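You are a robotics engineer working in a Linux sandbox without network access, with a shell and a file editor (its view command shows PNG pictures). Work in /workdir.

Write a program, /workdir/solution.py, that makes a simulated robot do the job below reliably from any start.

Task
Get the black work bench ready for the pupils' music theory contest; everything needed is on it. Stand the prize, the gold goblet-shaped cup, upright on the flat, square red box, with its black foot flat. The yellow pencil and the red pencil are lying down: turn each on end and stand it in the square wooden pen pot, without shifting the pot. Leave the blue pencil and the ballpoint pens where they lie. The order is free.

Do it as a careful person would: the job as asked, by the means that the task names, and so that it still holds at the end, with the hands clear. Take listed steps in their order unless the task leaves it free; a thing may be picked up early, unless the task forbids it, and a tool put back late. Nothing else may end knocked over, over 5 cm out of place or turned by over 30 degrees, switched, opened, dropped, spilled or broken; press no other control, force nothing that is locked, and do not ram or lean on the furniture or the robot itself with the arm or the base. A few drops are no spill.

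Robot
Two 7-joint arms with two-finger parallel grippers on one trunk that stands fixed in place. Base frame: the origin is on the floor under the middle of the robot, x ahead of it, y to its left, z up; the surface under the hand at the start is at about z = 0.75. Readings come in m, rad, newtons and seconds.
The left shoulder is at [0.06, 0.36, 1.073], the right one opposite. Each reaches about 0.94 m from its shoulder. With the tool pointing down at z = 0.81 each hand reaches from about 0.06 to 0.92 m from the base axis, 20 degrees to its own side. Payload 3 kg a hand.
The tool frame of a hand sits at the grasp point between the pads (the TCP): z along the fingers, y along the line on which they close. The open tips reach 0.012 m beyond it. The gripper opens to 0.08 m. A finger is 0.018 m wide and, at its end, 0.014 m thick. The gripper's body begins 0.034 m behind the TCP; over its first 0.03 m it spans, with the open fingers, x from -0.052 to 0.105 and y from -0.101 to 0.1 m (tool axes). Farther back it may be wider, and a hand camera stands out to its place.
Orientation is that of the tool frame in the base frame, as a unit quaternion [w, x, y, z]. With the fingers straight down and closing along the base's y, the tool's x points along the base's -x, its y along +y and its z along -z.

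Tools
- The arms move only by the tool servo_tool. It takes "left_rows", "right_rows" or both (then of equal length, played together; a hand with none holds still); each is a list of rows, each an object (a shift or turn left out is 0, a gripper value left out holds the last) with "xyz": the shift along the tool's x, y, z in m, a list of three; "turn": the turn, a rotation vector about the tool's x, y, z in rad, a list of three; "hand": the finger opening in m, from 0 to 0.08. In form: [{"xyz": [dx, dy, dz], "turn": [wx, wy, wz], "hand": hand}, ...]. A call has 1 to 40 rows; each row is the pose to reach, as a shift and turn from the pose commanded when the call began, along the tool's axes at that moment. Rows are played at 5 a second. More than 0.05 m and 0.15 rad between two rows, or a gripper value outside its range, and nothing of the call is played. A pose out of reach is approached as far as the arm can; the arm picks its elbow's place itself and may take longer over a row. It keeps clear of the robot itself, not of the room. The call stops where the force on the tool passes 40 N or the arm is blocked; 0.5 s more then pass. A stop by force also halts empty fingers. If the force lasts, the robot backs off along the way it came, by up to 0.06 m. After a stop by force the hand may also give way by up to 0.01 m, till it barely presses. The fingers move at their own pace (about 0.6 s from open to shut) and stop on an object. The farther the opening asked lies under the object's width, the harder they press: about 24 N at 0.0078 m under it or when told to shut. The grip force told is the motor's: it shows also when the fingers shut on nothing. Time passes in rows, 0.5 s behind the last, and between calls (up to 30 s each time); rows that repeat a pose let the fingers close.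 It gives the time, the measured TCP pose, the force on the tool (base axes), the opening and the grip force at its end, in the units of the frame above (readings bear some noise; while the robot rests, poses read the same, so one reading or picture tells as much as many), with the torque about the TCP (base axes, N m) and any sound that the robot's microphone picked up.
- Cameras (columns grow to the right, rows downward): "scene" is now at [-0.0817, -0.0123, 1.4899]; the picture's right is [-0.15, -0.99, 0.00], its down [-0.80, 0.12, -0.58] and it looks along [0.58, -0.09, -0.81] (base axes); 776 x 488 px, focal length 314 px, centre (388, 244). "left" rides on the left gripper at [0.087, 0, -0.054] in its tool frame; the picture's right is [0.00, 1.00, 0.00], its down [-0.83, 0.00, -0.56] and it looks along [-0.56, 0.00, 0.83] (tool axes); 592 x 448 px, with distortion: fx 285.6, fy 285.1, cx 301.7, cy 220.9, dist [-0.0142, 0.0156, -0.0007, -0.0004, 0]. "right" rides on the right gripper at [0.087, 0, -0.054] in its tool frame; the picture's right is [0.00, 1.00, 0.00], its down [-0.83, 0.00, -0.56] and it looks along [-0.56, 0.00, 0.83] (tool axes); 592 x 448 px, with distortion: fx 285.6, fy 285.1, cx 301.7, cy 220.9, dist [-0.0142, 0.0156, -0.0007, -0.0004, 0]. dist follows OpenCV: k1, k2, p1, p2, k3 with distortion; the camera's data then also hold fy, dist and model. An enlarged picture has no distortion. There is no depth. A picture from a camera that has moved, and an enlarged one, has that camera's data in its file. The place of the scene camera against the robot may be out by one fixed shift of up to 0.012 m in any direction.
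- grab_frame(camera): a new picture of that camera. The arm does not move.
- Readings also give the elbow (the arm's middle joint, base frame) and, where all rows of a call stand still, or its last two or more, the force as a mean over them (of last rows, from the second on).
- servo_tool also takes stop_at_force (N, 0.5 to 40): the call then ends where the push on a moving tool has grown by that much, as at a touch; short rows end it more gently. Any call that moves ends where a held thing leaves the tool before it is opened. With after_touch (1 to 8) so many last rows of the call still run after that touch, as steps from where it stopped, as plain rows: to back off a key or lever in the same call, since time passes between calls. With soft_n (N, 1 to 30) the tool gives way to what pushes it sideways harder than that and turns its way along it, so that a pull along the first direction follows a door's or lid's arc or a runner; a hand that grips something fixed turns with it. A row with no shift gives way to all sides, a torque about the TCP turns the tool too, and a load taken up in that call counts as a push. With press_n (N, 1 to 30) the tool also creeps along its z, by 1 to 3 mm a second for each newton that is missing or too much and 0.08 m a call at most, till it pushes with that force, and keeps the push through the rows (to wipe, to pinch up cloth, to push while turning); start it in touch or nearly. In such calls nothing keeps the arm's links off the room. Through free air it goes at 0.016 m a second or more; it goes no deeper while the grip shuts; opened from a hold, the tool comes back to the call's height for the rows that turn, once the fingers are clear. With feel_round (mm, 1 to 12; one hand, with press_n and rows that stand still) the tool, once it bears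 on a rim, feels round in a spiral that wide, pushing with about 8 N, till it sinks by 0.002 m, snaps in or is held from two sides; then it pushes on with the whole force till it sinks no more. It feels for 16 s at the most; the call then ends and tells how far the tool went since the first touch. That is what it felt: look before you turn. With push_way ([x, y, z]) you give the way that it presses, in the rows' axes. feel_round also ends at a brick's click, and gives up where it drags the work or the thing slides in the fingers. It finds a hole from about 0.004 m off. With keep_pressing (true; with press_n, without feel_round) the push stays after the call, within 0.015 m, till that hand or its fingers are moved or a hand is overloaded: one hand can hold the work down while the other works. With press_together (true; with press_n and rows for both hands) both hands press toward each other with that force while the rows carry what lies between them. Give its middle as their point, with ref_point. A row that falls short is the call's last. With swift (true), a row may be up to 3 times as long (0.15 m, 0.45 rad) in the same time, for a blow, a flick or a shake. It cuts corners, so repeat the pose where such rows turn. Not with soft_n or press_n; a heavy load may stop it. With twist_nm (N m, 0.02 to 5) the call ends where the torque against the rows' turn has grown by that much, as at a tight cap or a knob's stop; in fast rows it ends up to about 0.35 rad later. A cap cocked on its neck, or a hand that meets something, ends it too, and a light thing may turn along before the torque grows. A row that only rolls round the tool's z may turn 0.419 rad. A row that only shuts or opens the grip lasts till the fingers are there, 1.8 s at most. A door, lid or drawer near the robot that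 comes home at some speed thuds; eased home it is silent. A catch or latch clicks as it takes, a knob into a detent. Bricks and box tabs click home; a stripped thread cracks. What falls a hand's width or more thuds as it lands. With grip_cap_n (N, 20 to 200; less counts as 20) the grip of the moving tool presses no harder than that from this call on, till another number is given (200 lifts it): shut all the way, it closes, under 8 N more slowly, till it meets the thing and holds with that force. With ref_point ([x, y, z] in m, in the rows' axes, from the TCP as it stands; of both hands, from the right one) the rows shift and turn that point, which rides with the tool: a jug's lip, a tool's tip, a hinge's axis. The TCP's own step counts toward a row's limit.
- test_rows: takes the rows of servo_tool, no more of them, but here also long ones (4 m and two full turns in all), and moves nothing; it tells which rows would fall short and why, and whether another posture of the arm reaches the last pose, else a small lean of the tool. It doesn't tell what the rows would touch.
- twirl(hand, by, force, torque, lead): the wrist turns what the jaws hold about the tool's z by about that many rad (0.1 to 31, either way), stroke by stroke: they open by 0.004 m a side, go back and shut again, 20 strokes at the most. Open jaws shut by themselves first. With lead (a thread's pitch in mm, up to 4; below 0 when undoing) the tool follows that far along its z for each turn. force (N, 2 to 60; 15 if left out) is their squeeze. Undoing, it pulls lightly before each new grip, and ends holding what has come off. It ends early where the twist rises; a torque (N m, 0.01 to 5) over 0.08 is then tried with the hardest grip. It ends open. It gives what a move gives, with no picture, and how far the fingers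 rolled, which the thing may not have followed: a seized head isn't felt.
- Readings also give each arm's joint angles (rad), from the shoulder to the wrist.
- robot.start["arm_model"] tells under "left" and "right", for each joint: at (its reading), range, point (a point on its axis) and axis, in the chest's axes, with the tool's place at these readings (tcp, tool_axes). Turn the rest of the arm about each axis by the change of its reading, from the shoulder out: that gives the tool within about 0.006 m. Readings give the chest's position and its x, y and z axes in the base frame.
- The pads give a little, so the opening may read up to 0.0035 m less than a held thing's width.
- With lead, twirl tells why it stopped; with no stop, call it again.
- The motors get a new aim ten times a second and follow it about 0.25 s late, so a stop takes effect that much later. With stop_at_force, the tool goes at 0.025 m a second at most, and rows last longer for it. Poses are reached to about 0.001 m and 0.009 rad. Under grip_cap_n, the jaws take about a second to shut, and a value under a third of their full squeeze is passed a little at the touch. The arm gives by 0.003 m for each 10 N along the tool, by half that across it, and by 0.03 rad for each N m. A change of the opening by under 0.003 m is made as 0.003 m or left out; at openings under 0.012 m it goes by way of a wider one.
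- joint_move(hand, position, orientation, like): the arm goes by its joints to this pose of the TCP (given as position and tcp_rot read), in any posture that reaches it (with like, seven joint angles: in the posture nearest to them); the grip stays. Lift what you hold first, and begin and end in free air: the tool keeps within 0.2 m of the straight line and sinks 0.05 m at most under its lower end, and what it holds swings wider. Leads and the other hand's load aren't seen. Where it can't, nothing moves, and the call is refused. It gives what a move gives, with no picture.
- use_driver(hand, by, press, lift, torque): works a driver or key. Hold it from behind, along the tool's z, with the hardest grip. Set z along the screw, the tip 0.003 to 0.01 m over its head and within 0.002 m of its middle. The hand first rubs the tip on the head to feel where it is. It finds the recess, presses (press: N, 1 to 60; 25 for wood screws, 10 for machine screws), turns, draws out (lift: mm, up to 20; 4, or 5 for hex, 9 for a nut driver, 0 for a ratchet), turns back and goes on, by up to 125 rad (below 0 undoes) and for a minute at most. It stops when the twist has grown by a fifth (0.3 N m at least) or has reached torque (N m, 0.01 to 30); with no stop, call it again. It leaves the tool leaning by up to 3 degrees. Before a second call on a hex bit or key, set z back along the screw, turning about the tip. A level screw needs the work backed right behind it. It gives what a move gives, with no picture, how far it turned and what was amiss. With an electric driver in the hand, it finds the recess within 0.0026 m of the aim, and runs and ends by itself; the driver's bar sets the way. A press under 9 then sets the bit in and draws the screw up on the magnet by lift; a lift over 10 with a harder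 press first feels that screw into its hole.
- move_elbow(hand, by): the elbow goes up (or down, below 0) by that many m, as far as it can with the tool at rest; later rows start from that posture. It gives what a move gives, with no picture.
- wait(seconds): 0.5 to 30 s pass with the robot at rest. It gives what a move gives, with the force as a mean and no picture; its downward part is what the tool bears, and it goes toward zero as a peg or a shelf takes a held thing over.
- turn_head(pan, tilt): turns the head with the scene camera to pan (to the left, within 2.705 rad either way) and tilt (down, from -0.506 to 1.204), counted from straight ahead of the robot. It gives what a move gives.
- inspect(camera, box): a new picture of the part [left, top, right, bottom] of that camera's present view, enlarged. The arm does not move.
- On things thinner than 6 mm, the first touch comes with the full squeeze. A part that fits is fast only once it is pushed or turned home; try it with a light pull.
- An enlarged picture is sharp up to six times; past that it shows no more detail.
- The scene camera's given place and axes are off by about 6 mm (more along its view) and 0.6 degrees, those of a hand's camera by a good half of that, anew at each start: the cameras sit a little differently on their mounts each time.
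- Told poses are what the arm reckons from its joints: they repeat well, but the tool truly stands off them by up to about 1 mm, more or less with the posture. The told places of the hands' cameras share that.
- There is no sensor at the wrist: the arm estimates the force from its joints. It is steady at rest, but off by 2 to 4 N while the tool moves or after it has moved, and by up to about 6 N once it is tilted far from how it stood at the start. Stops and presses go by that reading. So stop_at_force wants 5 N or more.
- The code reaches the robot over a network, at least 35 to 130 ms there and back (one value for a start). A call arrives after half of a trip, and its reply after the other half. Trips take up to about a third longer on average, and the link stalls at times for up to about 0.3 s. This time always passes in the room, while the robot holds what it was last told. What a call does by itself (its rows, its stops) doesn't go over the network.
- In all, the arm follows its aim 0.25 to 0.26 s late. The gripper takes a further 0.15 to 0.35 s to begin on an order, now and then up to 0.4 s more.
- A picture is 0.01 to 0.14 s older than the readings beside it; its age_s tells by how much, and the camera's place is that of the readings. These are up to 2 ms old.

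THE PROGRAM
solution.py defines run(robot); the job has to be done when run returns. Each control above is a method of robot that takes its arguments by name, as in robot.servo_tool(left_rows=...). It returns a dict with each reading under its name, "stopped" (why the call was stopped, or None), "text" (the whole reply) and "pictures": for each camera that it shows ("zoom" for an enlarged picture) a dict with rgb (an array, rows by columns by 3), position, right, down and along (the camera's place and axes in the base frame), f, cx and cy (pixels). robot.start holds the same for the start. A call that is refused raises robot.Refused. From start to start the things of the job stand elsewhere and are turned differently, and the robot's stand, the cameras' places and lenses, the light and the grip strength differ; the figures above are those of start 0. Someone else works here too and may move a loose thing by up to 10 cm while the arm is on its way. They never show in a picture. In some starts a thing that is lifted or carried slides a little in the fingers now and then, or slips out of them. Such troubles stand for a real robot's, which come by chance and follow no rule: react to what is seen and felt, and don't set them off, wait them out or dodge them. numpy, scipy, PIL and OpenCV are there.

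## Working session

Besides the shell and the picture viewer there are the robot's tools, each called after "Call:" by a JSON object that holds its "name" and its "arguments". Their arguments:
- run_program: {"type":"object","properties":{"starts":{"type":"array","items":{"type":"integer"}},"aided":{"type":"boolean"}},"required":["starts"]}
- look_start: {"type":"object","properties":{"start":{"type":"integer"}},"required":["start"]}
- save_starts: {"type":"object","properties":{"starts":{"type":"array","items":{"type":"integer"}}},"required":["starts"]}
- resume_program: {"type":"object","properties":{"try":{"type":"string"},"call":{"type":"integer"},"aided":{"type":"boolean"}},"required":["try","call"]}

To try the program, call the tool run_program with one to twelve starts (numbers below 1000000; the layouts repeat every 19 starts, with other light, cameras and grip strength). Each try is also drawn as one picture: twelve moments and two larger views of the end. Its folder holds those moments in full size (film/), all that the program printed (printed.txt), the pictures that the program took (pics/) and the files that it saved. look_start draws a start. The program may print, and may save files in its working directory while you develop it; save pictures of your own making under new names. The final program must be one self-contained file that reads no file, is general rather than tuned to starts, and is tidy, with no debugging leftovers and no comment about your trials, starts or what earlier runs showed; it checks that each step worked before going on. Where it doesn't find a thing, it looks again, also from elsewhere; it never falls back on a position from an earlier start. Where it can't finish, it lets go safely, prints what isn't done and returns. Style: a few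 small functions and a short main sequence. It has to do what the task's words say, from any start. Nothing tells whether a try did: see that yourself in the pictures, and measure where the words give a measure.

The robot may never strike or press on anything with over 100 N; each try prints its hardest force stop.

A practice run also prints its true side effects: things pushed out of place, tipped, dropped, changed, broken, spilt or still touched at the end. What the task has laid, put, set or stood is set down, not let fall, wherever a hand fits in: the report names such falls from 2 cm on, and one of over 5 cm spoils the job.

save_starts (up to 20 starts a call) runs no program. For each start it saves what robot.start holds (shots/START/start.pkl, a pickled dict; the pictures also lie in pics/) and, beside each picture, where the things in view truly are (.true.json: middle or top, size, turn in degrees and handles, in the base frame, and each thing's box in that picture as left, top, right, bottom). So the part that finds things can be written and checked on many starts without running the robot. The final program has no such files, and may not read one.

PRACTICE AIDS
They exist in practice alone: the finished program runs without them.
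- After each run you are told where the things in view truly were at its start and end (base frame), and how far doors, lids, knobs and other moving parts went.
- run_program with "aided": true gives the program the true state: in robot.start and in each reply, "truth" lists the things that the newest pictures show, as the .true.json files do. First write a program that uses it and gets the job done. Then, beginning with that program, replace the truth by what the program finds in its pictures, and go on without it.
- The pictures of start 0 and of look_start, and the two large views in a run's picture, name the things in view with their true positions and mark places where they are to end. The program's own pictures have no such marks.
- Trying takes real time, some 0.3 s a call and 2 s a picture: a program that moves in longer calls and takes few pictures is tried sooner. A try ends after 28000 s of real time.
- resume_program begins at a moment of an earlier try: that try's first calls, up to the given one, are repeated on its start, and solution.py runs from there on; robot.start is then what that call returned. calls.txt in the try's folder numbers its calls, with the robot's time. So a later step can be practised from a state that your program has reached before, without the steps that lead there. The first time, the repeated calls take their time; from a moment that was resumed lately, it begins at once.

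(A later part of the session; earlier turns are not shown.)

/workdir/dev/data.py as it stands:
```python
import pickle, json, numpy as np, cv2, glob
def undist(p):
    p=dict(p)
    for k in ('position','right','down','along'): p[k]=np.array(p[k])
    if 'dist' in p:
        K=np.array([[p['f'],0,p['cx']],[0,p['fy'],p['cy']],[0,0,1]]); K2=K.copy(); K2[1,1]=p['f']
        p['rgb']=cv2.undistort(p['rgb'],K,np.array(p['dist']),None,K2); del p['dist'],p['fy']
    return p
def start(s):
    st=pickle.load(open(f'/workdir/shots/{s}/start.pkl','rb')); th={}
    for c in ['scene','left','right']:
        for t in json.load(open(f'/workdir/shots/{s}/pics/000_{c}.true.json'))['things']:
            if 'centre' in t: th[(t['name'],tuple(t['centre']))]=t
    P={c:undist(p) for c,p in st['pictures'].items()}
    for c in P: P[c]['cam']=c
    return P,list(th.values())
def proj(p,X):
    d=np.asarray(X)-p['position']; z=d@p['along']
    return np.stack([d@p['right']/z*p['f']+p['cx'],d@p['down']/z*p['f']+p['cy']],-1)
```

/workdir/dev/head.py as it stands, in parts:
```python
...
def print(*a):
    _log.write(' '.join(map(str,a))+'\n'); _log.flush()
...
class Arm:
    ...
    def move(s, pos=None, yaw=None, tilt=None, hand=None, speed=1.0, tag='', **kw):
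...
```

```bash
cd /workdir; cat > dev/vision.py <<'E'
from itertools import combinations, product

import cv2
import numpy as np
from scipy.optimize import least_squares, minimize
from scipy.spatial.transform import Rotation as Rot

BENCH = 0.75
UP = np.array([0.0, 0.0, 1.0])
CUP_H, CUP_R = 0.2, 0.036
BOX_H, BOX_HALF = 0.035, 0.045
POT_H, POT_HALF, POT_INNER, POT_FLOOR = 0.09, 0.0425, 0.037, 0.005
PAINT, CONE, PENCIL_R = 0.144, 0.016, 0.0035

# name: (hue range in degrees, saturation range, least brightness)
COLOURS = {"red": ((-14, 11), (0.42, 0.9), 0.08), "yellow": ((39, 72), (0.36, 0.9), 0.3),
           "gold": ((18, 54), (0.7, 1.2), 0.05), "wood": ((14, 34), (0.3, 0.8), 0.02)}


def unit(v):
    return v / np.linalg.norm(v, axis=-1, keepdims=True)


def band(x, low, high, soft):
    return np.clip(np.minimum(x - low, high - x) / soft + 0.5, 0, 1)


class View:
    """An undistorted picture with its camera's pose."""

    def __init__(self, camera, picture):
        self.camera, self.f, self.centre = camera, picture["f"], np.array([picture["cx"], picture["cy"]])
        self.told = np.array(picture["position"]), np.array([picture[k] for k in ("right", "down", "along")])
        self.origin, self.axes = self.told
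        rgb = cv2.GaussianBlur(picture["rgb"].astype(np.float32) / 255, (0, 0), 0.7)
        top, low = rgb.max(2), rgb.min(2)
        grey = rgb[(top > 0.08) & (top < 0.5) & (low > 0.65 * top)]
        if len(grey) > 500:
            rgb /= np.median(grey / grey.mean(1, keepdims=True), 0)
        hue, self.sat, self.val = cv2.split(cv2.cvtColor(rgb, cv2.COLOR_RGB2HSV))
        self.grey, hue = rgb.mean(2), (hue + 180) % 360 - 180
        self.maps = {name: band(hue, *h, 5) * band(self.sat, *s, 0.12) * band(self.val, v, 9, v)
                     for name, (h, s, v) in COLOURS.items()}

    def correct(self, fix):
        """Apply a mounting error: a shift and a turn in the camera's own axes."""
        self.origin = self.told[0] + fix[:3] @ self.told[1]
        self.axes = Rot.from_rotvec(fix[3:]).as_matrix() @ self.told[1]
        return self

    def project(self, points):
        local = (points - self.origin) @ self.axes.T
        return local[..., :2] / np.maximum(local[..., 2:], 1e-3) * self.f + self.centre

    def rays(self, pixels):
        return unit((pixels - self.centre) / self.f @ self.axes[:2] + self.axes[2])

    def at_height(self, pixels, z):
        rays = self.rays(pixels)
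        return self.origin + rays * ((z - self.origin[2]) / rays[..., 2])[..., None]

    def read(self, image, pixels):
        """Values of an image at pixels; NaN outside of it."""
        flat = pixels.astype(np.float32).reshape(-1, pixels.shape[-2], 2)
        return cv2.remap(image, flat, None, cv2.INTER_LINEAR, borderValue=np.nan).reshape(pixels.shape[:-1])


def grid(low, high, step, z):
    x, y = np.meshgrid(np.arange(low[0], high[0], step), np.arange(low[1], high[1], step), indexing="ij")
    return np.dstack([x, y, np.full_like(x, z)])


def matches(views):
    """Pixels that show the same bench detail in two views, for all pairs of views."""
    plane, tops = grid((0.4, -0.5), (1.1, 0.5), 0.001, BENCH + 0.012), []
    for view in views:
        top = view.read(view.grey, view.project(plane))
        seen, top = np.isfinite(top), cv2.GaussianBlur(np.nan_to_num(top), (0, 0), 1.0)
        detail = top - cv2.GaussianBlur(top, (0, 0), 8)
        detail /= np.sqrt(cv2.GaussianBlur(detail ** 2, (0, 0), 12)) + 0.02
        tops.append((np.clip(128 + 50 * detail, 0, 255).astype(np.uint8), cv2.erode(np.uint8(seen), np.ones((21, 21)))))
    for (a, (top_a, seen_a)), (b, (top_b, seen_b)) in combinations(zip(views, tops), 2):
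        here = cv2.goodFeaturesToTrack(top_a, 300, 0.03, 8, mask=seen_a & seen_b, blockSize=7)
        if here is None:
            continue
        there, _, error = cv2.calcOpticalFlowPyrLK(top_a, top_b, here, None, winSize=(17, 17), maxLevel=2)
        back = cv2.calcOpticalFlowPyrLK(top_b, top_a, there, None, winSize=(17, 17), maxLevel=2)[0]
        good = (np.linalg.norm(back - here, axis=2)[:, 0] < 0.3) & (error[:, 0] < 16)
        points = [plane[0, 0] + 0.001 * p[good, 0] @ [[0, 1, 0], [1, 0, 0]] for p in (here, there)]
        yield a, a.project(points[0]), b, b.project(points[1])


def calibrate(views):
    """Mounting error of each camera: the one that makes the rays of matched details meet."""
    pairs, cameras = list(matches(views)), sorted({v.camera for v in views})
    spread = np.tile([0.005] * 3 + [0.008] * 3, len(cameras))

    def gaps(x):
        fixes = dict(zip(cameras, (x * spread).reshape(-1, 6)))
        for view in views:
            view.correct(fixes[view.camera])
        miss = [unit(np.cross(a.rays(pa), b.rays(pb))) @ (a.origin - b.origin) for a, pa, b, pb in pairs]
        return np.concatenate(miss + [x * 0.0005])

    x = np.zeros(len(spread))
    for scale in (0.003, 0.0005):
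        x = least_squares(gaps, x, loss="cauchy", f_scale=scale).x
    g=gaps(x); print('cal',len(g),np.median(np.abs(g))*1000,[len(p[1]) for p in pairs])
    return dict(zip(cameras, (x * spread).reshape(-1, 6)))


def ring(radius, z, n=24):
    a = np.arange(n) * 2 * np.pi / n
    return np.column_stack([radius * np.cos(a), radius * np.sin(a), np.full(n, z)])


def block(half, height):
    return np.array(list(product((-half, half), (-half, half), (0, height))))


CUP = np.vstack([ring(CUP_R, CUP_H), ring(0.0305, 0.122), ring(0.006, 0.1)])
BOX, POT = block(BOX_HALF, BOX_H), block(POT_HALF, POT_H)


def contrast(corners, views, colour, reach):
    """How much more of a colour lies just inside a convex body's outline than just outside."""
    total = count = 0.0
    for view in views:
        hull = cv2.convexHull(view.project(corners).astype(np.float32))[:, 0].astype(float)
        hull = np.vstack([hull, hull[:1]])
        run = np.r_[0, np.cumsum(np.linalg.norm(np.diff(hull, axis=0), axis=1))]
        edge = np.column_stack([np.interp(np.linspace(0, run[-1], 121), run, hull[:, k]) for k in (0, 1)])
        along = np.diff(edge, axis=0)
        out = along[:, ::-1] * [1, -1] / (np.linalg.norm(along, axis=1, keepdims=True) + 1e-9)
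        pixels = reach * view.f / np.linalg.norm(corners.mean(0) - view.origin)
        steps = np.array([-1, -0.6, -0.2, 0.2, 0.6, 1])[:, None, None] * max(pixels, 1.5)
        values = view.read(view.maps[colour], edge[:-1] + along / 2 + steps * out)
        gain = values[:3].mean(0) - values[3:].mean(0)
        total, count = total + np.nansum(gain), count + max(np.isfinite(gain).sum(), 40)
    return total / count


def refine(body, x, steps, views, colour, reaches=(0.012, 0.004, 0.0015)):
    """Parameters near x for which the outline of body(x) fits the views best, and how well."""
    for reach in reaches:
        simplex = x + np.vstack([np.zeros(len(x)), np.diag(steps)]) * reach
        best = minimize(lambda p: -contrast(body(p), views, colour, reach), x, method="Nelder-Mead",
                        options={"initial_simplex": simplex, "xatol": reach / 20, "fatol": 1e-3})
        x = best.x
    return x, contrast(body(x), views, colour, 0.003)


def standing(shape, z=BENCH):
    return lambda p: Rot.from_rotvec(UP * p[2]).apply(shape) + [p[0], p[1], z]


def find_standing(shape, colour, views, z=BENCH):
    """(x, y, turn) of a body that stands at height z, and the quality of the fit."""
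    spots = grid((0.25, -0.6), (0.9, 0.45), 0.01, z).reshape(-1, 3)
    inside = np.random.default_rng(0).dirichlet(np.full(len(shape), 1.0 / len(shape)), 40) @ shape
    cover = np.array([v.read(v.maps[colour], v.project(spots[:, None] + inside)) for v in views])
    cover = np.nansum(cover, (0, 2)) / (np.isfinite(cover).sum((0, 2)) + 20)
    starts = []
    for _ in range(4):
        spot = spots[cover.argmax()]
        cover[np.linalg.norm(spots - spot, axis=1) < 0.06] = -1
        starts += [refine(standing(shape, z), np.r_[spot[:2], turn], [1, 1, 20], views, colour, [0.015])
                   for turn in (0, 0.8)]
    return refine(standing(shape, z), max(starts, key=lambda s: s[1])[0], [1, 1, 20], views, colour, (0.005, 0.0015))
E
cat > dev/t1.py <<'E'
import sys,time; sys.path.insert(0,'/workdir/dev')
from data import *; from vision import *
np.set_printoptions(precision=1,suppress=True,linewidth=200)
for s in (11,2,4,7,10,12):
    S=[undist(p) for p in pickle.load(open(f'runs/004_start{s}/p.pkl','rb'))]
    P,T=start(s)
    V=[View(p['cam'],p) for p in S if p['tag']=='cal']+[View('scene',P['scene'])]
    t=time.time(); fx=calibrate(V); print(s,'%.1fs'%(time.time()-t),{c:(f[:3]*1000,np.degrees(f[3:])) for c,f in fx.items()})
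    for name,shape,col in (('cup trophy',CUP,'gold'),('medal box',BOX,'red'),('pen pot',POT,'wood')):
        tr=[t for t in T if t['name']==name][0]; o=name
        for lab,vs in (('all',V),('L',V[:3]),('R',V[3:6]),('S',V[6:])):
            t=time.time(); x,q=find_standing(shape,col,vs)
            o+=' | %s %s %.1f q%.2f'%(lab,(x[:2]-tr['centre'][:2])*1000,(np.degrees(x[2])-tr['yaw']+45)%90-45,q)
        if name=='cup trophy':
            for tag in ('cup','cup2'):
                p=[p for p in S if p['tag']==tag][0]; x,q=find_standing(shape,col,[View('right',p).correct(fx['right'])])
                o+=' | %s %s q%.2f'%(tag,(x[:2]-tr['centre'][:2])*1000,q)
        print('  ',o)
E
time python3 dev/t1.py
```

```text
cal 1206 0.3671663469545836 [116, 78, 53, 39, 49, 10, 93, 30, 38, 39, 13, 41, 42, 95, 63, 100, 72, 20, 98, 28, 71]
11 1.1s {'left': (array([ 2.1, -0.5,  1.3]), array([-0.5,  0.1,  0.1])), 'right': (array([ 2.9, -1.3,  6.1]), array([-0.2, -0.1,  0.1])), 'scene': (array([4. , 1.9, 8.3]), array([-0.1, -0.3, -0.4]))}
   cup trophy | all [-3.9 -1.7] -30.0 q0.23 | L [-4.1 -0.9] -14.9 q0.27 | R [-3.3 -2.1] -13.3 q0.25 | S [-7.  -4.9] 23.1 q0.26 | cup [-3.8 -0.5] q0.41 | cup2 [-5.2 -1.5] q0.32
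   medal box | all [0.  3.1] -0.5 q0.38 | L [1.3 4.6] -0.0 q0.37 | R [0.1 2.9] -0.6 q0.44 | S [-3.5  1.8] -1.5 q0.56
   pen pot | all [-0.1 -1.7] 0.6 q0.32 | L [ 0.2 -1.5] 0.9 q0.34 | R [-0.2 -4.1] 1.1 q0.33 | S [-4.2  0.3] 2.3 q0.54
cal 1260 0.3904115566829494 [125, 83, 25, 19, 27, 30, 107, 44, 41, 33, 29, 29, 32, 55, 77, 135, 98, 48, 71, 38, 96]
2 1.1s {'left': (array([  3.1,  -1.3, -10.2]), array([-0.3, -0. ,  0.3])), 'right': (array([-2.7, -2.3, 10.5]), array([-0. , -0.5, -0. ])), 'scene': (array([-0.8,  3.1, -2.8]), array([ 0.3, -0.2,  0.1]))}
   cup trophy | all [4.7 0.2] 30.0 q0.21 | L [-4.2 -4.2] -12.3 q0.20 | R [ 0.7 -6.2] -29.0 q0.23 | S [-0.  3.] -13.3 q0.35 | cup [-3.8 -3.2] q0.38 | cup2 [-6.5 -2.1] q0.30
   medal box | all [ 1.1 -1.7] -0.8 q0.30 | L [1.7 2.8] -0.6 q0.43 | R [ 2.  -2.8] -0.6 q0.52 | S [-4.9  0.2] -2.7 q0.49
   pen pot | all [-0.1 -1.1] 1.5 q0.30 | L [-0.2  3.9] -2.7 q0.38 | R [-0.1 -2.9] 1.7 q0.33 | S [-4.6  1.1] 1.2 q0.52
cal 1239 0.3687226877091667 [146, 68, 43, 27, 22, 20, 112, 47, 37, 34, 33, 31, 44, 74, 59, 100, 50, 20, 113, 32, 109]
4 1.0s {'left': (array([ 0.9,  3.5, -0. ]), array([-0. ,  0.3, -0.1])), 'right': (array([ 2.3,  3. , -2.1]), array([ 0.5,  0.2, -0.4])), 'scene': (array([-8. , -8.4,  1.1]), array([-0.3, -0.2,  0.2]))}
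   cup trophy | all [-2.2 -0.1] -9.7 q0.27 | L [ 1.9 -7.7] -29.0 q0.25 | R [-1.6  0.2] -38.6 q0.42 | S [-3.  -2.2] 43.7 q0.33 | cup [1.  1.4] q0.47 | cup2 [2.1 1. ] q0.46
   medal box | all [-0.8  1.2] -0.5 q0.45 | L [-1.6  0.8] -1.0 q0.54 | R [-0.5  1.5] -0.5 q0.41 | S [ 0.3 -2.6] -5.1 q0.41
   pen pot | all [0.8 1.3] -0.9 q0.48 | L [1.6 0.9] 0.7 q0.45 | R [0.8 1.6] -1.2 q0.49 | S [1.4 2.2] 0.6 q0.56
cal 1362 0.4316486022782598 [97, 102, 46, 29, 41, 11, 97, 56, 38, 43, 23, 39, 37, 85, 64, 166, 108, 30, 139, 36, 57]
7 1.0s {'left': (array([ 2.9, -0.2,  9.9]), array([-0.1,  0.3, -0. ])), 'right': (array([ 0.2, -1.6,  2.4]), array([-0.3, -0.4, -0.1])), 'scene': (array([  0.1,  -1.8, -18.6]), array([-0., -0., -0.]))}
   cup trophy | all [-5.4 -1.6] -36.5 q0.24 | L [-5.2  0.1] 43.6 q0.28 | R [-2.5 -3.1] 10.9 q0.31 | S [-5.9 -2.3] -26.5 q0.27 | cup [-3.5 -0.5] q0.40 | cup2 [-5.5 -0.4] q0.25
   medal box | all [0.  3.2] -1.1 q0.32 | L [-1.8  8.1] -0.9 q0.25 | R [0.5 2.2] -0.7 q0.44 | S [-3.1  2.6] 0.3 q0.56
   pen pot | all [ 0.5 -0.9] 0.9 q0.32 | L [0.9 4.5] 0.6 q0.41 | R [ 0.9 -2.3] 1.0 q0.42 | S [-4.  -1.3] -2.8 q0.59
cal 1018 0.3107643331901467 [108, 53, 28, 18, 14, 4, 101, 22, 21, 19, 8, 25, 31, 81, 31, 128, 81, 24, 112, 35, 56]
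10 1.0s {'left': (array([ 3.1,  1. , -5.2]), array([ 0.1, -0.3,  0. ])), 'right': (array([-0.3, -4.2, 10.4]), array([0.4, 0. , 0.6])), 'scene': (array([-8.9,  2.2,  9.5]), array([ 0.1,  0. , -0.3]))}
   cup trophy | all [-3.3  0.2] 21.5 q0.23 | L [-1.6  3.9] 38.5 q0.27 | R [0.9 7.2] 27.8 q0.20 | S [-7.  -2.5] 22.5 q0.47 | cup [ 1.3 -0.7] q0.28 | cup2 [-8.2 -0. ] q0.25
   medal box | all [0.5 4.1] -0.0 q0.40 | L [0.9 4.8] 0.0 q0.60 | R [ 2.1 -1.6] -0.0 q0.55 | S [-4.5  1.6] 0.8 q0.54
   pen pot | all [-0.  4.] 0.8 q0.27 | L [-0.3  4.3] -0.3 q0.41 | R [-0.9 -5.7] 1.4 q0.33 | S [-60.1  -4.8] 6.5 q0.18
cal 921 0.41428272984728925 [118, 84, 24, 25, 49, 1, 112, 24, 26, 45, 1, 26, 29, 68, 6, 105, 65, 3, 82, 3, 7]
12 1.1s {'left': (array([ 2. , -3.3,  0.5]), array([-0.2, -0.1, -0.1])), 'right': (array([ 0.1,  2.4, -5.1]), array([-0.1,  0.3, -0.2])), 'scene': (array([  2.2, -66.8,  31.6]), array([ 4. , -0.2,  2.1]))}
   cup trophy | all [-4.1 -2.1] -9.8 q0.20 | L [-3.7 -1. ] 22.6 q0.22 | R [-4.2 -2.3] 12.3 q0.24 | S [49.7 12.9] -38.3 q0.32 | cup [-3.3  0.3] q0.42 | cup2 [-3.7 -0.9] q0.34
   medal box | all [-1.8  3.3] -1.0 q0.24 | L [-0.5  5.6] -0.9 q0.37 | R [-0.8 -0.4] -0.4 q0.41 | S [47.7 15.9] -7.8 q0.32
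   pen pot | all [-0.1 -2.6] 0.1 q0.27 | L [ 0.9 -1.2] -0.3 q0.30 | R [-0.8 -4. ] 0.8 q0.40 | S [21.1 13.5] 1.5 q0.44
real	0m38.733s
user	0m41.583s
sys	0m1.102s
```

```bash
cd /workdir; cat > dev/t2.py <<'E'
import sys,time; sys.path.insert(0,'/workdir/dev')
from data import *; from vision import *
s=7
S=[undist(p) for p in pickle.load(open(f'runs/004_start{s}/p.pkl','rb'))]
P,T=start(s)
V=[View(p['cam'],p) for p in S if p['tag']=='cal']+[View('scene',P['scene'])]
fx=calibrate(V)
sel=[S[2],S[5],[p for p in S if p['tag']=='cup'][0]]
out=[]
for p in sel:
    v=View(p['cam'],p).correct(fx[p['cam']]); im=p['rgb'].copy()
    m=(np.dstack([v.maps['red'],v.maps['gold'],v.maps['wood']])*255).astype(np.uint8)
    for name,shape in (('cup trophy',CUP),('medal box',BOX),('pen pot',POT)):
        tr=[t for t in T if t['name']==name][0]
        h=cv2.convexHull(v.project(standing(shape)([*tr['centre'][:2],np.radians(tr['yaw'])])).astype(np.float32))
        for i in (im,m): cv2.polylines(i,[(h*16).astype(np.int32)],True,(255,255,255) if i is m else (0,255,255),1,cv2.LINE_AA,4)
    out.append(np.vstack([im[:330],m[:330]]))
cv2.imwrite('/tmp/a.png',np.hstack(out)[...,::-1])
E
python3 dev/t2.py
```

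```text
cal 1362 0.4316486022782598 [97, 102, 46, 29, 41, 11, 97, 56, 38, 43, 23, 39, 37, 85, 64, 166, 108, 30, 139, 36, 57]
```

View /tmp/a.png

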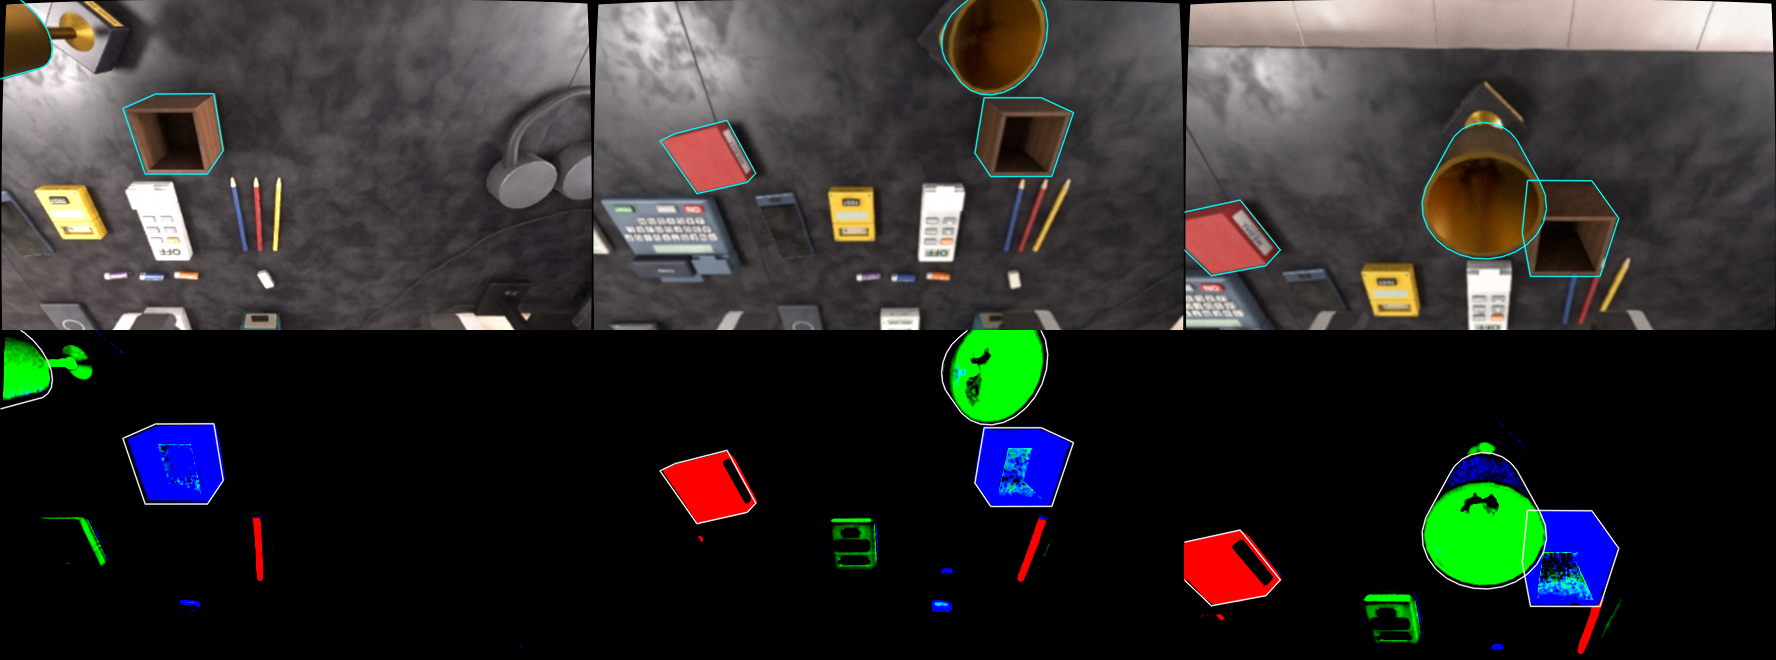

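```bash
cd /workdir; python3 - <<'E'
head=open('dev/head.py').read()
body='''
def job(robot,st,L,R,T,look):
    Z=[]
    def zoom(cam,box,tag):
        r=robot.inspect(camera=cam,box=box); p=dict(r['pictures']['zoom']); p.update(tag=tag,cam=cam,truth=r['truth']); Z.append(p)
        print(tag,cam,box,p['rgb'].shape,p['f'],p['cx'],p['cy'],r['text'], [k for k in r if k not in ('text','pictures')][:6])
    robot.turn_head(pan=0.0,tilt=0.8)
    R.move([0.55,-0.4,1.15]); L.move([0.55,0.4,1.15])
    zoom('scene',[200,110,576,346],'cal')
    for A,m in ((L,1),(R,-1)):
        for p,y,t in (([0.52,0.15,1.13],0,5),([0.68,0.16,1.1],-80,-30),([0.76,0.14,1.12],-165,-30),([0.68,0.34,1.13],-85,10)):
            A.move(np.multiply(p,[1,m,1]),y*m,t); zoom(A.side,[0,0,592,448],'cal')
    zoom('scene',[200,110,576,346],'cal2')
    r=robot.test_rows(left_rows=[{'xyz':[0,0,0.1]},{'xyz':[0,0.3,0.1]},{'xyz':[0,0.6,0.1]},{'xyz':[0,0,0],'turn':[0,0,2.9]}]); print(r)
    r=robot.test_rows(left_rows=[{'xyz':[0,0,0.1]},{'xyz':[0,0.03,0.1],'turn':[0,0,0.4]}]); print(r)
    r=robot.test_rows(left_rows=[{'xyz':[0,0,0.1]},{'xyz':[0,0.03,0.1],'turn':[0,0,-2.9]}]); print(r)
    try: zoom('left',[-20,-20,100,100],'x')
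    except Exception as e: print('ERR',e)
    zoom('left',[80,280,280,440],'pad')
    L.move([0.6,0.3,1.1],0,0)
    R.move([0.6,-0.15,1.23],90,56)
    zoom('right',[200,150,400,300],'side')
    L.move([0.6,0.3,1.1],-60,0)
    zoom('right',[200,150,400,300],'side2')
    pickle.dump(Z,open('z.pkl','wb'))
'''
open('solution.py','w').write(head+body)
E
```

```text
(no output)
```

Call:
{"name": "run_program", "arguments": {"starts": [12], "aided": true}}

```text
start 12: the program ran to its end; ended at 47 s after 31 calls; force stops 0; side effects: none; picture: runs/006_start12/film.png
truly, at the start (base frame, m): cup trophy middle [0.519, -0.112, 0.85], turned -153.0 degrees; medal box middle [0.64, -0.319, 0.767], turned -131.0 degrees; pencil middle [0.81, 0.152, 0.754], turned -6.0 degrees; pen pot top [0.64, 0.03, 0.755], turned 0.0 degrees; pencil middle [0.81, 0.117, 0.754], turned -2.0 degrees; pen pot middle [0.64, 0.03, 0.795], turned 0.0 degrees; mobile phone home key middle [0.766, -0.357, 0.759], slid to -0.0 (shut 0.0, open 0.001); battery tester test key middle [0.763, -0.22, 0.774], slid to -0.0 (shut 0.0, open 0.003); label printer power key middle [0.774, -0.494, 0.776], slid to -0.0 (shut 0.0, open 0.003); label printer letter z key middle [0.799, -0.492, 0.776], slid to -0.0 (shut 0.0, open 0.003); label printer letter x key middle [0.799, -0.509, 0.776], slid to -0.0 (shut 0.0, open 0.003); label printer clear key middle [0.774, -0.54, 0.776], slid to -0.0 (shut 0.0, open 0.003); label printer letter a key middle [0.817, -0.487, 0.776], slid to -0.0 (shut 0.0, open 0.003); mobile phone middle [0.83, -0.35, 0.754], turned -84.0 degrees; battery tester middle [0.798, -0.22, 0.761], turned -90.0 degrees; label printer letter c key middle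 [0.799, -0.526, 0.776], slid to -0.0 (shut 0.0, open 0.003)
truly, at the end (base frame, m): cup trophy middle [0.519, -0.112, 0.85], turned -153.0 degrees; medal box middle [0.64, -0.319, 0.767], turned -131.0 degrees; pencil middle [0.81, 0.152, 0.754], turned -6.0 degrees; pencil middle [0.81, 0.117, 0.754], turned -2.0 degrees; pen pot middle [0.64, 0.03, 0.795], turned 0.0 degrees
truly, parts that move: mobile phone home key slides from 0 (shut) to 1 (open) mm: -0 at the start, -0 to -0 on the way, -0 at the end; battery tester test key slides from 0 (shut) to 3 (open) mm: -0 at the start, -0 to -0 on the way, -0 at the end; label printer power key slides from 0 (shut) to 3 (open) mm: -0 at the start, -0 to -0 on the way, -0 at the end; label printer letter z key slides from 0 (shut) to 3 (open) mm: -0 at the start, -0 to -0 on the way, -0 at the end; label printer letter x key slides from 0 (shut) to 3 (open) mm: -0 at the start, -0 to -0 on the way, -0 at the end; label printer clear key slides from 0 (shut) to 3 (open) mm: -0 at the start, -0 to -0 on the way, -0 at the end; label printer letter a key slides from 0 (shut) to 3 (open) mm: -0 at the start, -0 to -0 on the way, -0 at the end; label printer letter c key slides from 0 (shut) to 3 (open) mm: -0 at the start, -0 to -0 on the way, -0 at the end
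```

```bash
cd /workdir; sed -e "s/'truth'.*//" runs/006_start12/log.txt | cut -c1-900; python3 - <<'E'
import pickle,numpy as np,cv2
Z=pickle.load(open('runs/006_start12/z.pkl','rb'))
a=[p['rgb'] for p in Z if p['tag'] in('pad','side','side2')]
cv2.imwrite('/tmp/a.png',np.hstack([x[:440] for x in a])[...,::-1])
E
```

```text
2.8 right  [ 0.55 -0.4   1.15] err [-0.3 -0.1  0.2] 0.0 stop  F [0.6, 0.5, 1.9] w 0.08 0.1 q [-0.019, -0.216, -0.058, 2.105, -0.012, 1.251, -0.072]
5.2 left  [0.55 0.4  1.15] err [-0.5  0.8  0.6] 0.11 stop  F [0.6, 0.0, -0.9] w 0.08 0.0 q [0.012, -0.218, -0.087, 2.107, -0.021, 1.251, -0.068]
cal scene [200, 110, 576, 346] (488, 776, 3) 604.8 388.0 277.0 2.06 times; it has an f, cx and cy of its own ['stopped', '2.06 times; it has an f, cx and cy of its own', 
7.9 left  [0.52 0.15 1.13] err [ 1.1 -0.8 -0.8] 0.46 stop  F [0.9, 0.7, -0.4] w 0.08 0.0 q [0.201, -0.209, 0.225, 2.168, 0.012, 1.1, 0.424]
cal left [0, 0, 592, 448] (450, 592, 3) 285.9 301.0 221.7 1.00 times; it has an f, cx and cy of its own ['stopped', '1.00 times; it has an f, cx and cy of its own', 
12.2 left  [0.68 0.16 1.1 ] err [-0.2 -0.5 -0.6] 0.25 stop  F [0.7, 2.5, 1.5] w 0.08 0.1 q [0.298, 0.531, 0.213, 1.257, -0.515, 1.702, -0.88]
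cal left [0, 0, 592, 448] (450, 592, 3) 285.9 301.0 221.7 1.00 times; it has an f, cx and cy of its own ['stopped', '1.00 times; it has an f, cx and cy of its own', 
16.5 left  [0.76 0.14 1.12] err [0.  0.4 0.7] 0.3 stop  F [1.6, 0.3, 0.6] w 0.08 0.1 q [0.019, 0.368, 0.389, 1.609, -0.595, 0.834, -2.196]
cal left [0, 0, 592, 448] (450, 592, 3) 285.9 301.0 221.7 1.00 times; it has an f, cx and cy of its own ['stopped', '1.00 times; it has an f, cx and cy of its own', 
21.0 left  [0.68 0.34 1.13] err [ 0.3 -0.3  0. ] 0.26 stop  F [-0.5, 0.1, -1.0] w 0.08 0.0 q [-0.236, 0.185, 0.237, 1.695, 0.141, 1.253, -1.531]
cal left [0, 0, 592, 448] (450, 592, 3) 285.9 301.0 221.7 1.00 times; it has an f, cx and cy of its own ['stopped', '1.00 times; it has an f, cx and cy of its own', 
23.6 right  [ 0.52 -0.15  1.13] err [ 0.7  0.  -0.1] 0.33 stop  F [0.8, -0.2, 1.0] w 0.08 0.0 q [0.171, -0.215, 0.251, 2.169, 0.017, 1.101, 0.408]
cal right [0, 0, 592, 448] (450, 592, 3) 285.9 301.0 221.7 1.00 times; it has an f, cx and cy of its own ['stopped', '1.00 times; it has an f, cx and cy of its own', 
27.9 right  [ 0.68 -0.16  1.1 ] err [-0.4 -0.6 -0.3] 0.4 stop  F [0.3, -0.1, -0.1] w 0.08 0.1 q [0.279, 0.529, 0.237, 1.258, -0.52, 1.702, -0.867]
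cal right [0, 0, 592, 448] (450, 592, 3) 285.9 301.0 221.7 1.00 times; it has an f, cx and cy of its own ['stopped', '1.00 times; it has an f, cx and cy of its own', 
32.2 right  [ 0.76 -0.14  1.12] err [-0.4  0.   0.2] 0.45 stop  F [-1.7, 0.5, 0.1] w 0.08 0.1 q [0.003, 0.37, 0.412, 1.609, -0.613, 0.841, -2.183]
cal right [0, 0, 592, 448] (450, 592, 3) 285.9 301.0 221.7 1.00 times; it has an f, cx and cy of its own ['stopped', '1.00 times; it has an f, cx and cy of its own', 
36.6 right  [ 0.68 -0.34  1.13] err [ 1.1 -0.4 -0.7] 0.49 stop  F [2.2, 0.0, 0.1] w 0.08 0.1 q [-0.26, 0.188, 0.262, 1.693, 0.138, 1.25, -1.532]
cal right [0, 0, 592, 448] (450, 592, 3) 285.9 301.0 221.7 1.00 times; it has an f, cx and cy of its own ['stopped', '1.00 times; it has an f, cx and cy of its own', 
cal2 scene [200, 110, 576, 346] (488, 776, 3) 604.8 388.0 277.0 2.06 times; it has an f, cx and cy of its own ['stopped', '2.06 times; it has an f, cx and cy of its own', 
{'stopped': None, 'text': 'left hand would fall short: row 2, 3, 4 (row 2: the arm is stretched; short by 0.129 m and 0.0 rad; another posture of the arm reaches the last pose)', 'left hand would fall short': 'row 2, 3, 4 (row 2: the arm is stretched; short by 0.129 m and 0.0 rad; another posture of the arm reaches the last pose)', 
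{'stopped': None, 'text': 'every row is in reach', 'every row is in reach': '', 
{'stopped': None, 'text': 'every row is in reach', 'every row is in reach': '', 
ERR -20 is not a number from 0 to 592
pad left [80, 280, 280, 440] (450, 592, 3) 797.9 636.5 -165.6 2.79 times; it has an f, cx and cy of its own ['stopped', '2.79 times; it has an f, cx and cy of its own', 
41.4 left  [0.6 0.3 1.1] err [ 0.6 -0.4 -0.2] 0.36 stop  F [1.0, 2.1, 0.9] w 0.08 0.0 q [-0.131, -0.035, 0.241, 2.033, 0.002, 1.14, 0.108]
44.0 right  [ 0.6  -0.15  1.23] err [ 0.   0.9 -0.1] 0.39 stop  F [-0.5, 0.0, 0.7] w 0.08 0.0 q [-0.236, -0.059, 0.333, 1.922, 1.03, 1.333, -1.773]
side right [200, 150, 400, 300] (450, 592, 3) 843.2 300.7 212.7 2.95 times; it has an f, cx and cy of its own ['stopped', '2.95 times; it has an f, cx and cy of its own', 
47.3 left  [0.6 0.3 1.1] err [ 0.1 -0.1 -0.4] 0.3 stop  F [1.0, 0.4, -0.4] w 0.08 0.0 q [-0.108, -0.031, 0.216, 2.032, 0.01, 1.145, -0.941]
side2 right [200, 150, 400, 300] (450, 592, 3) 843.2 300.7 212.7 2.95 times; it has an f, cx and cy of its own ['stopped', '2.95 times; it has an f, cx and cy of its own', 
```

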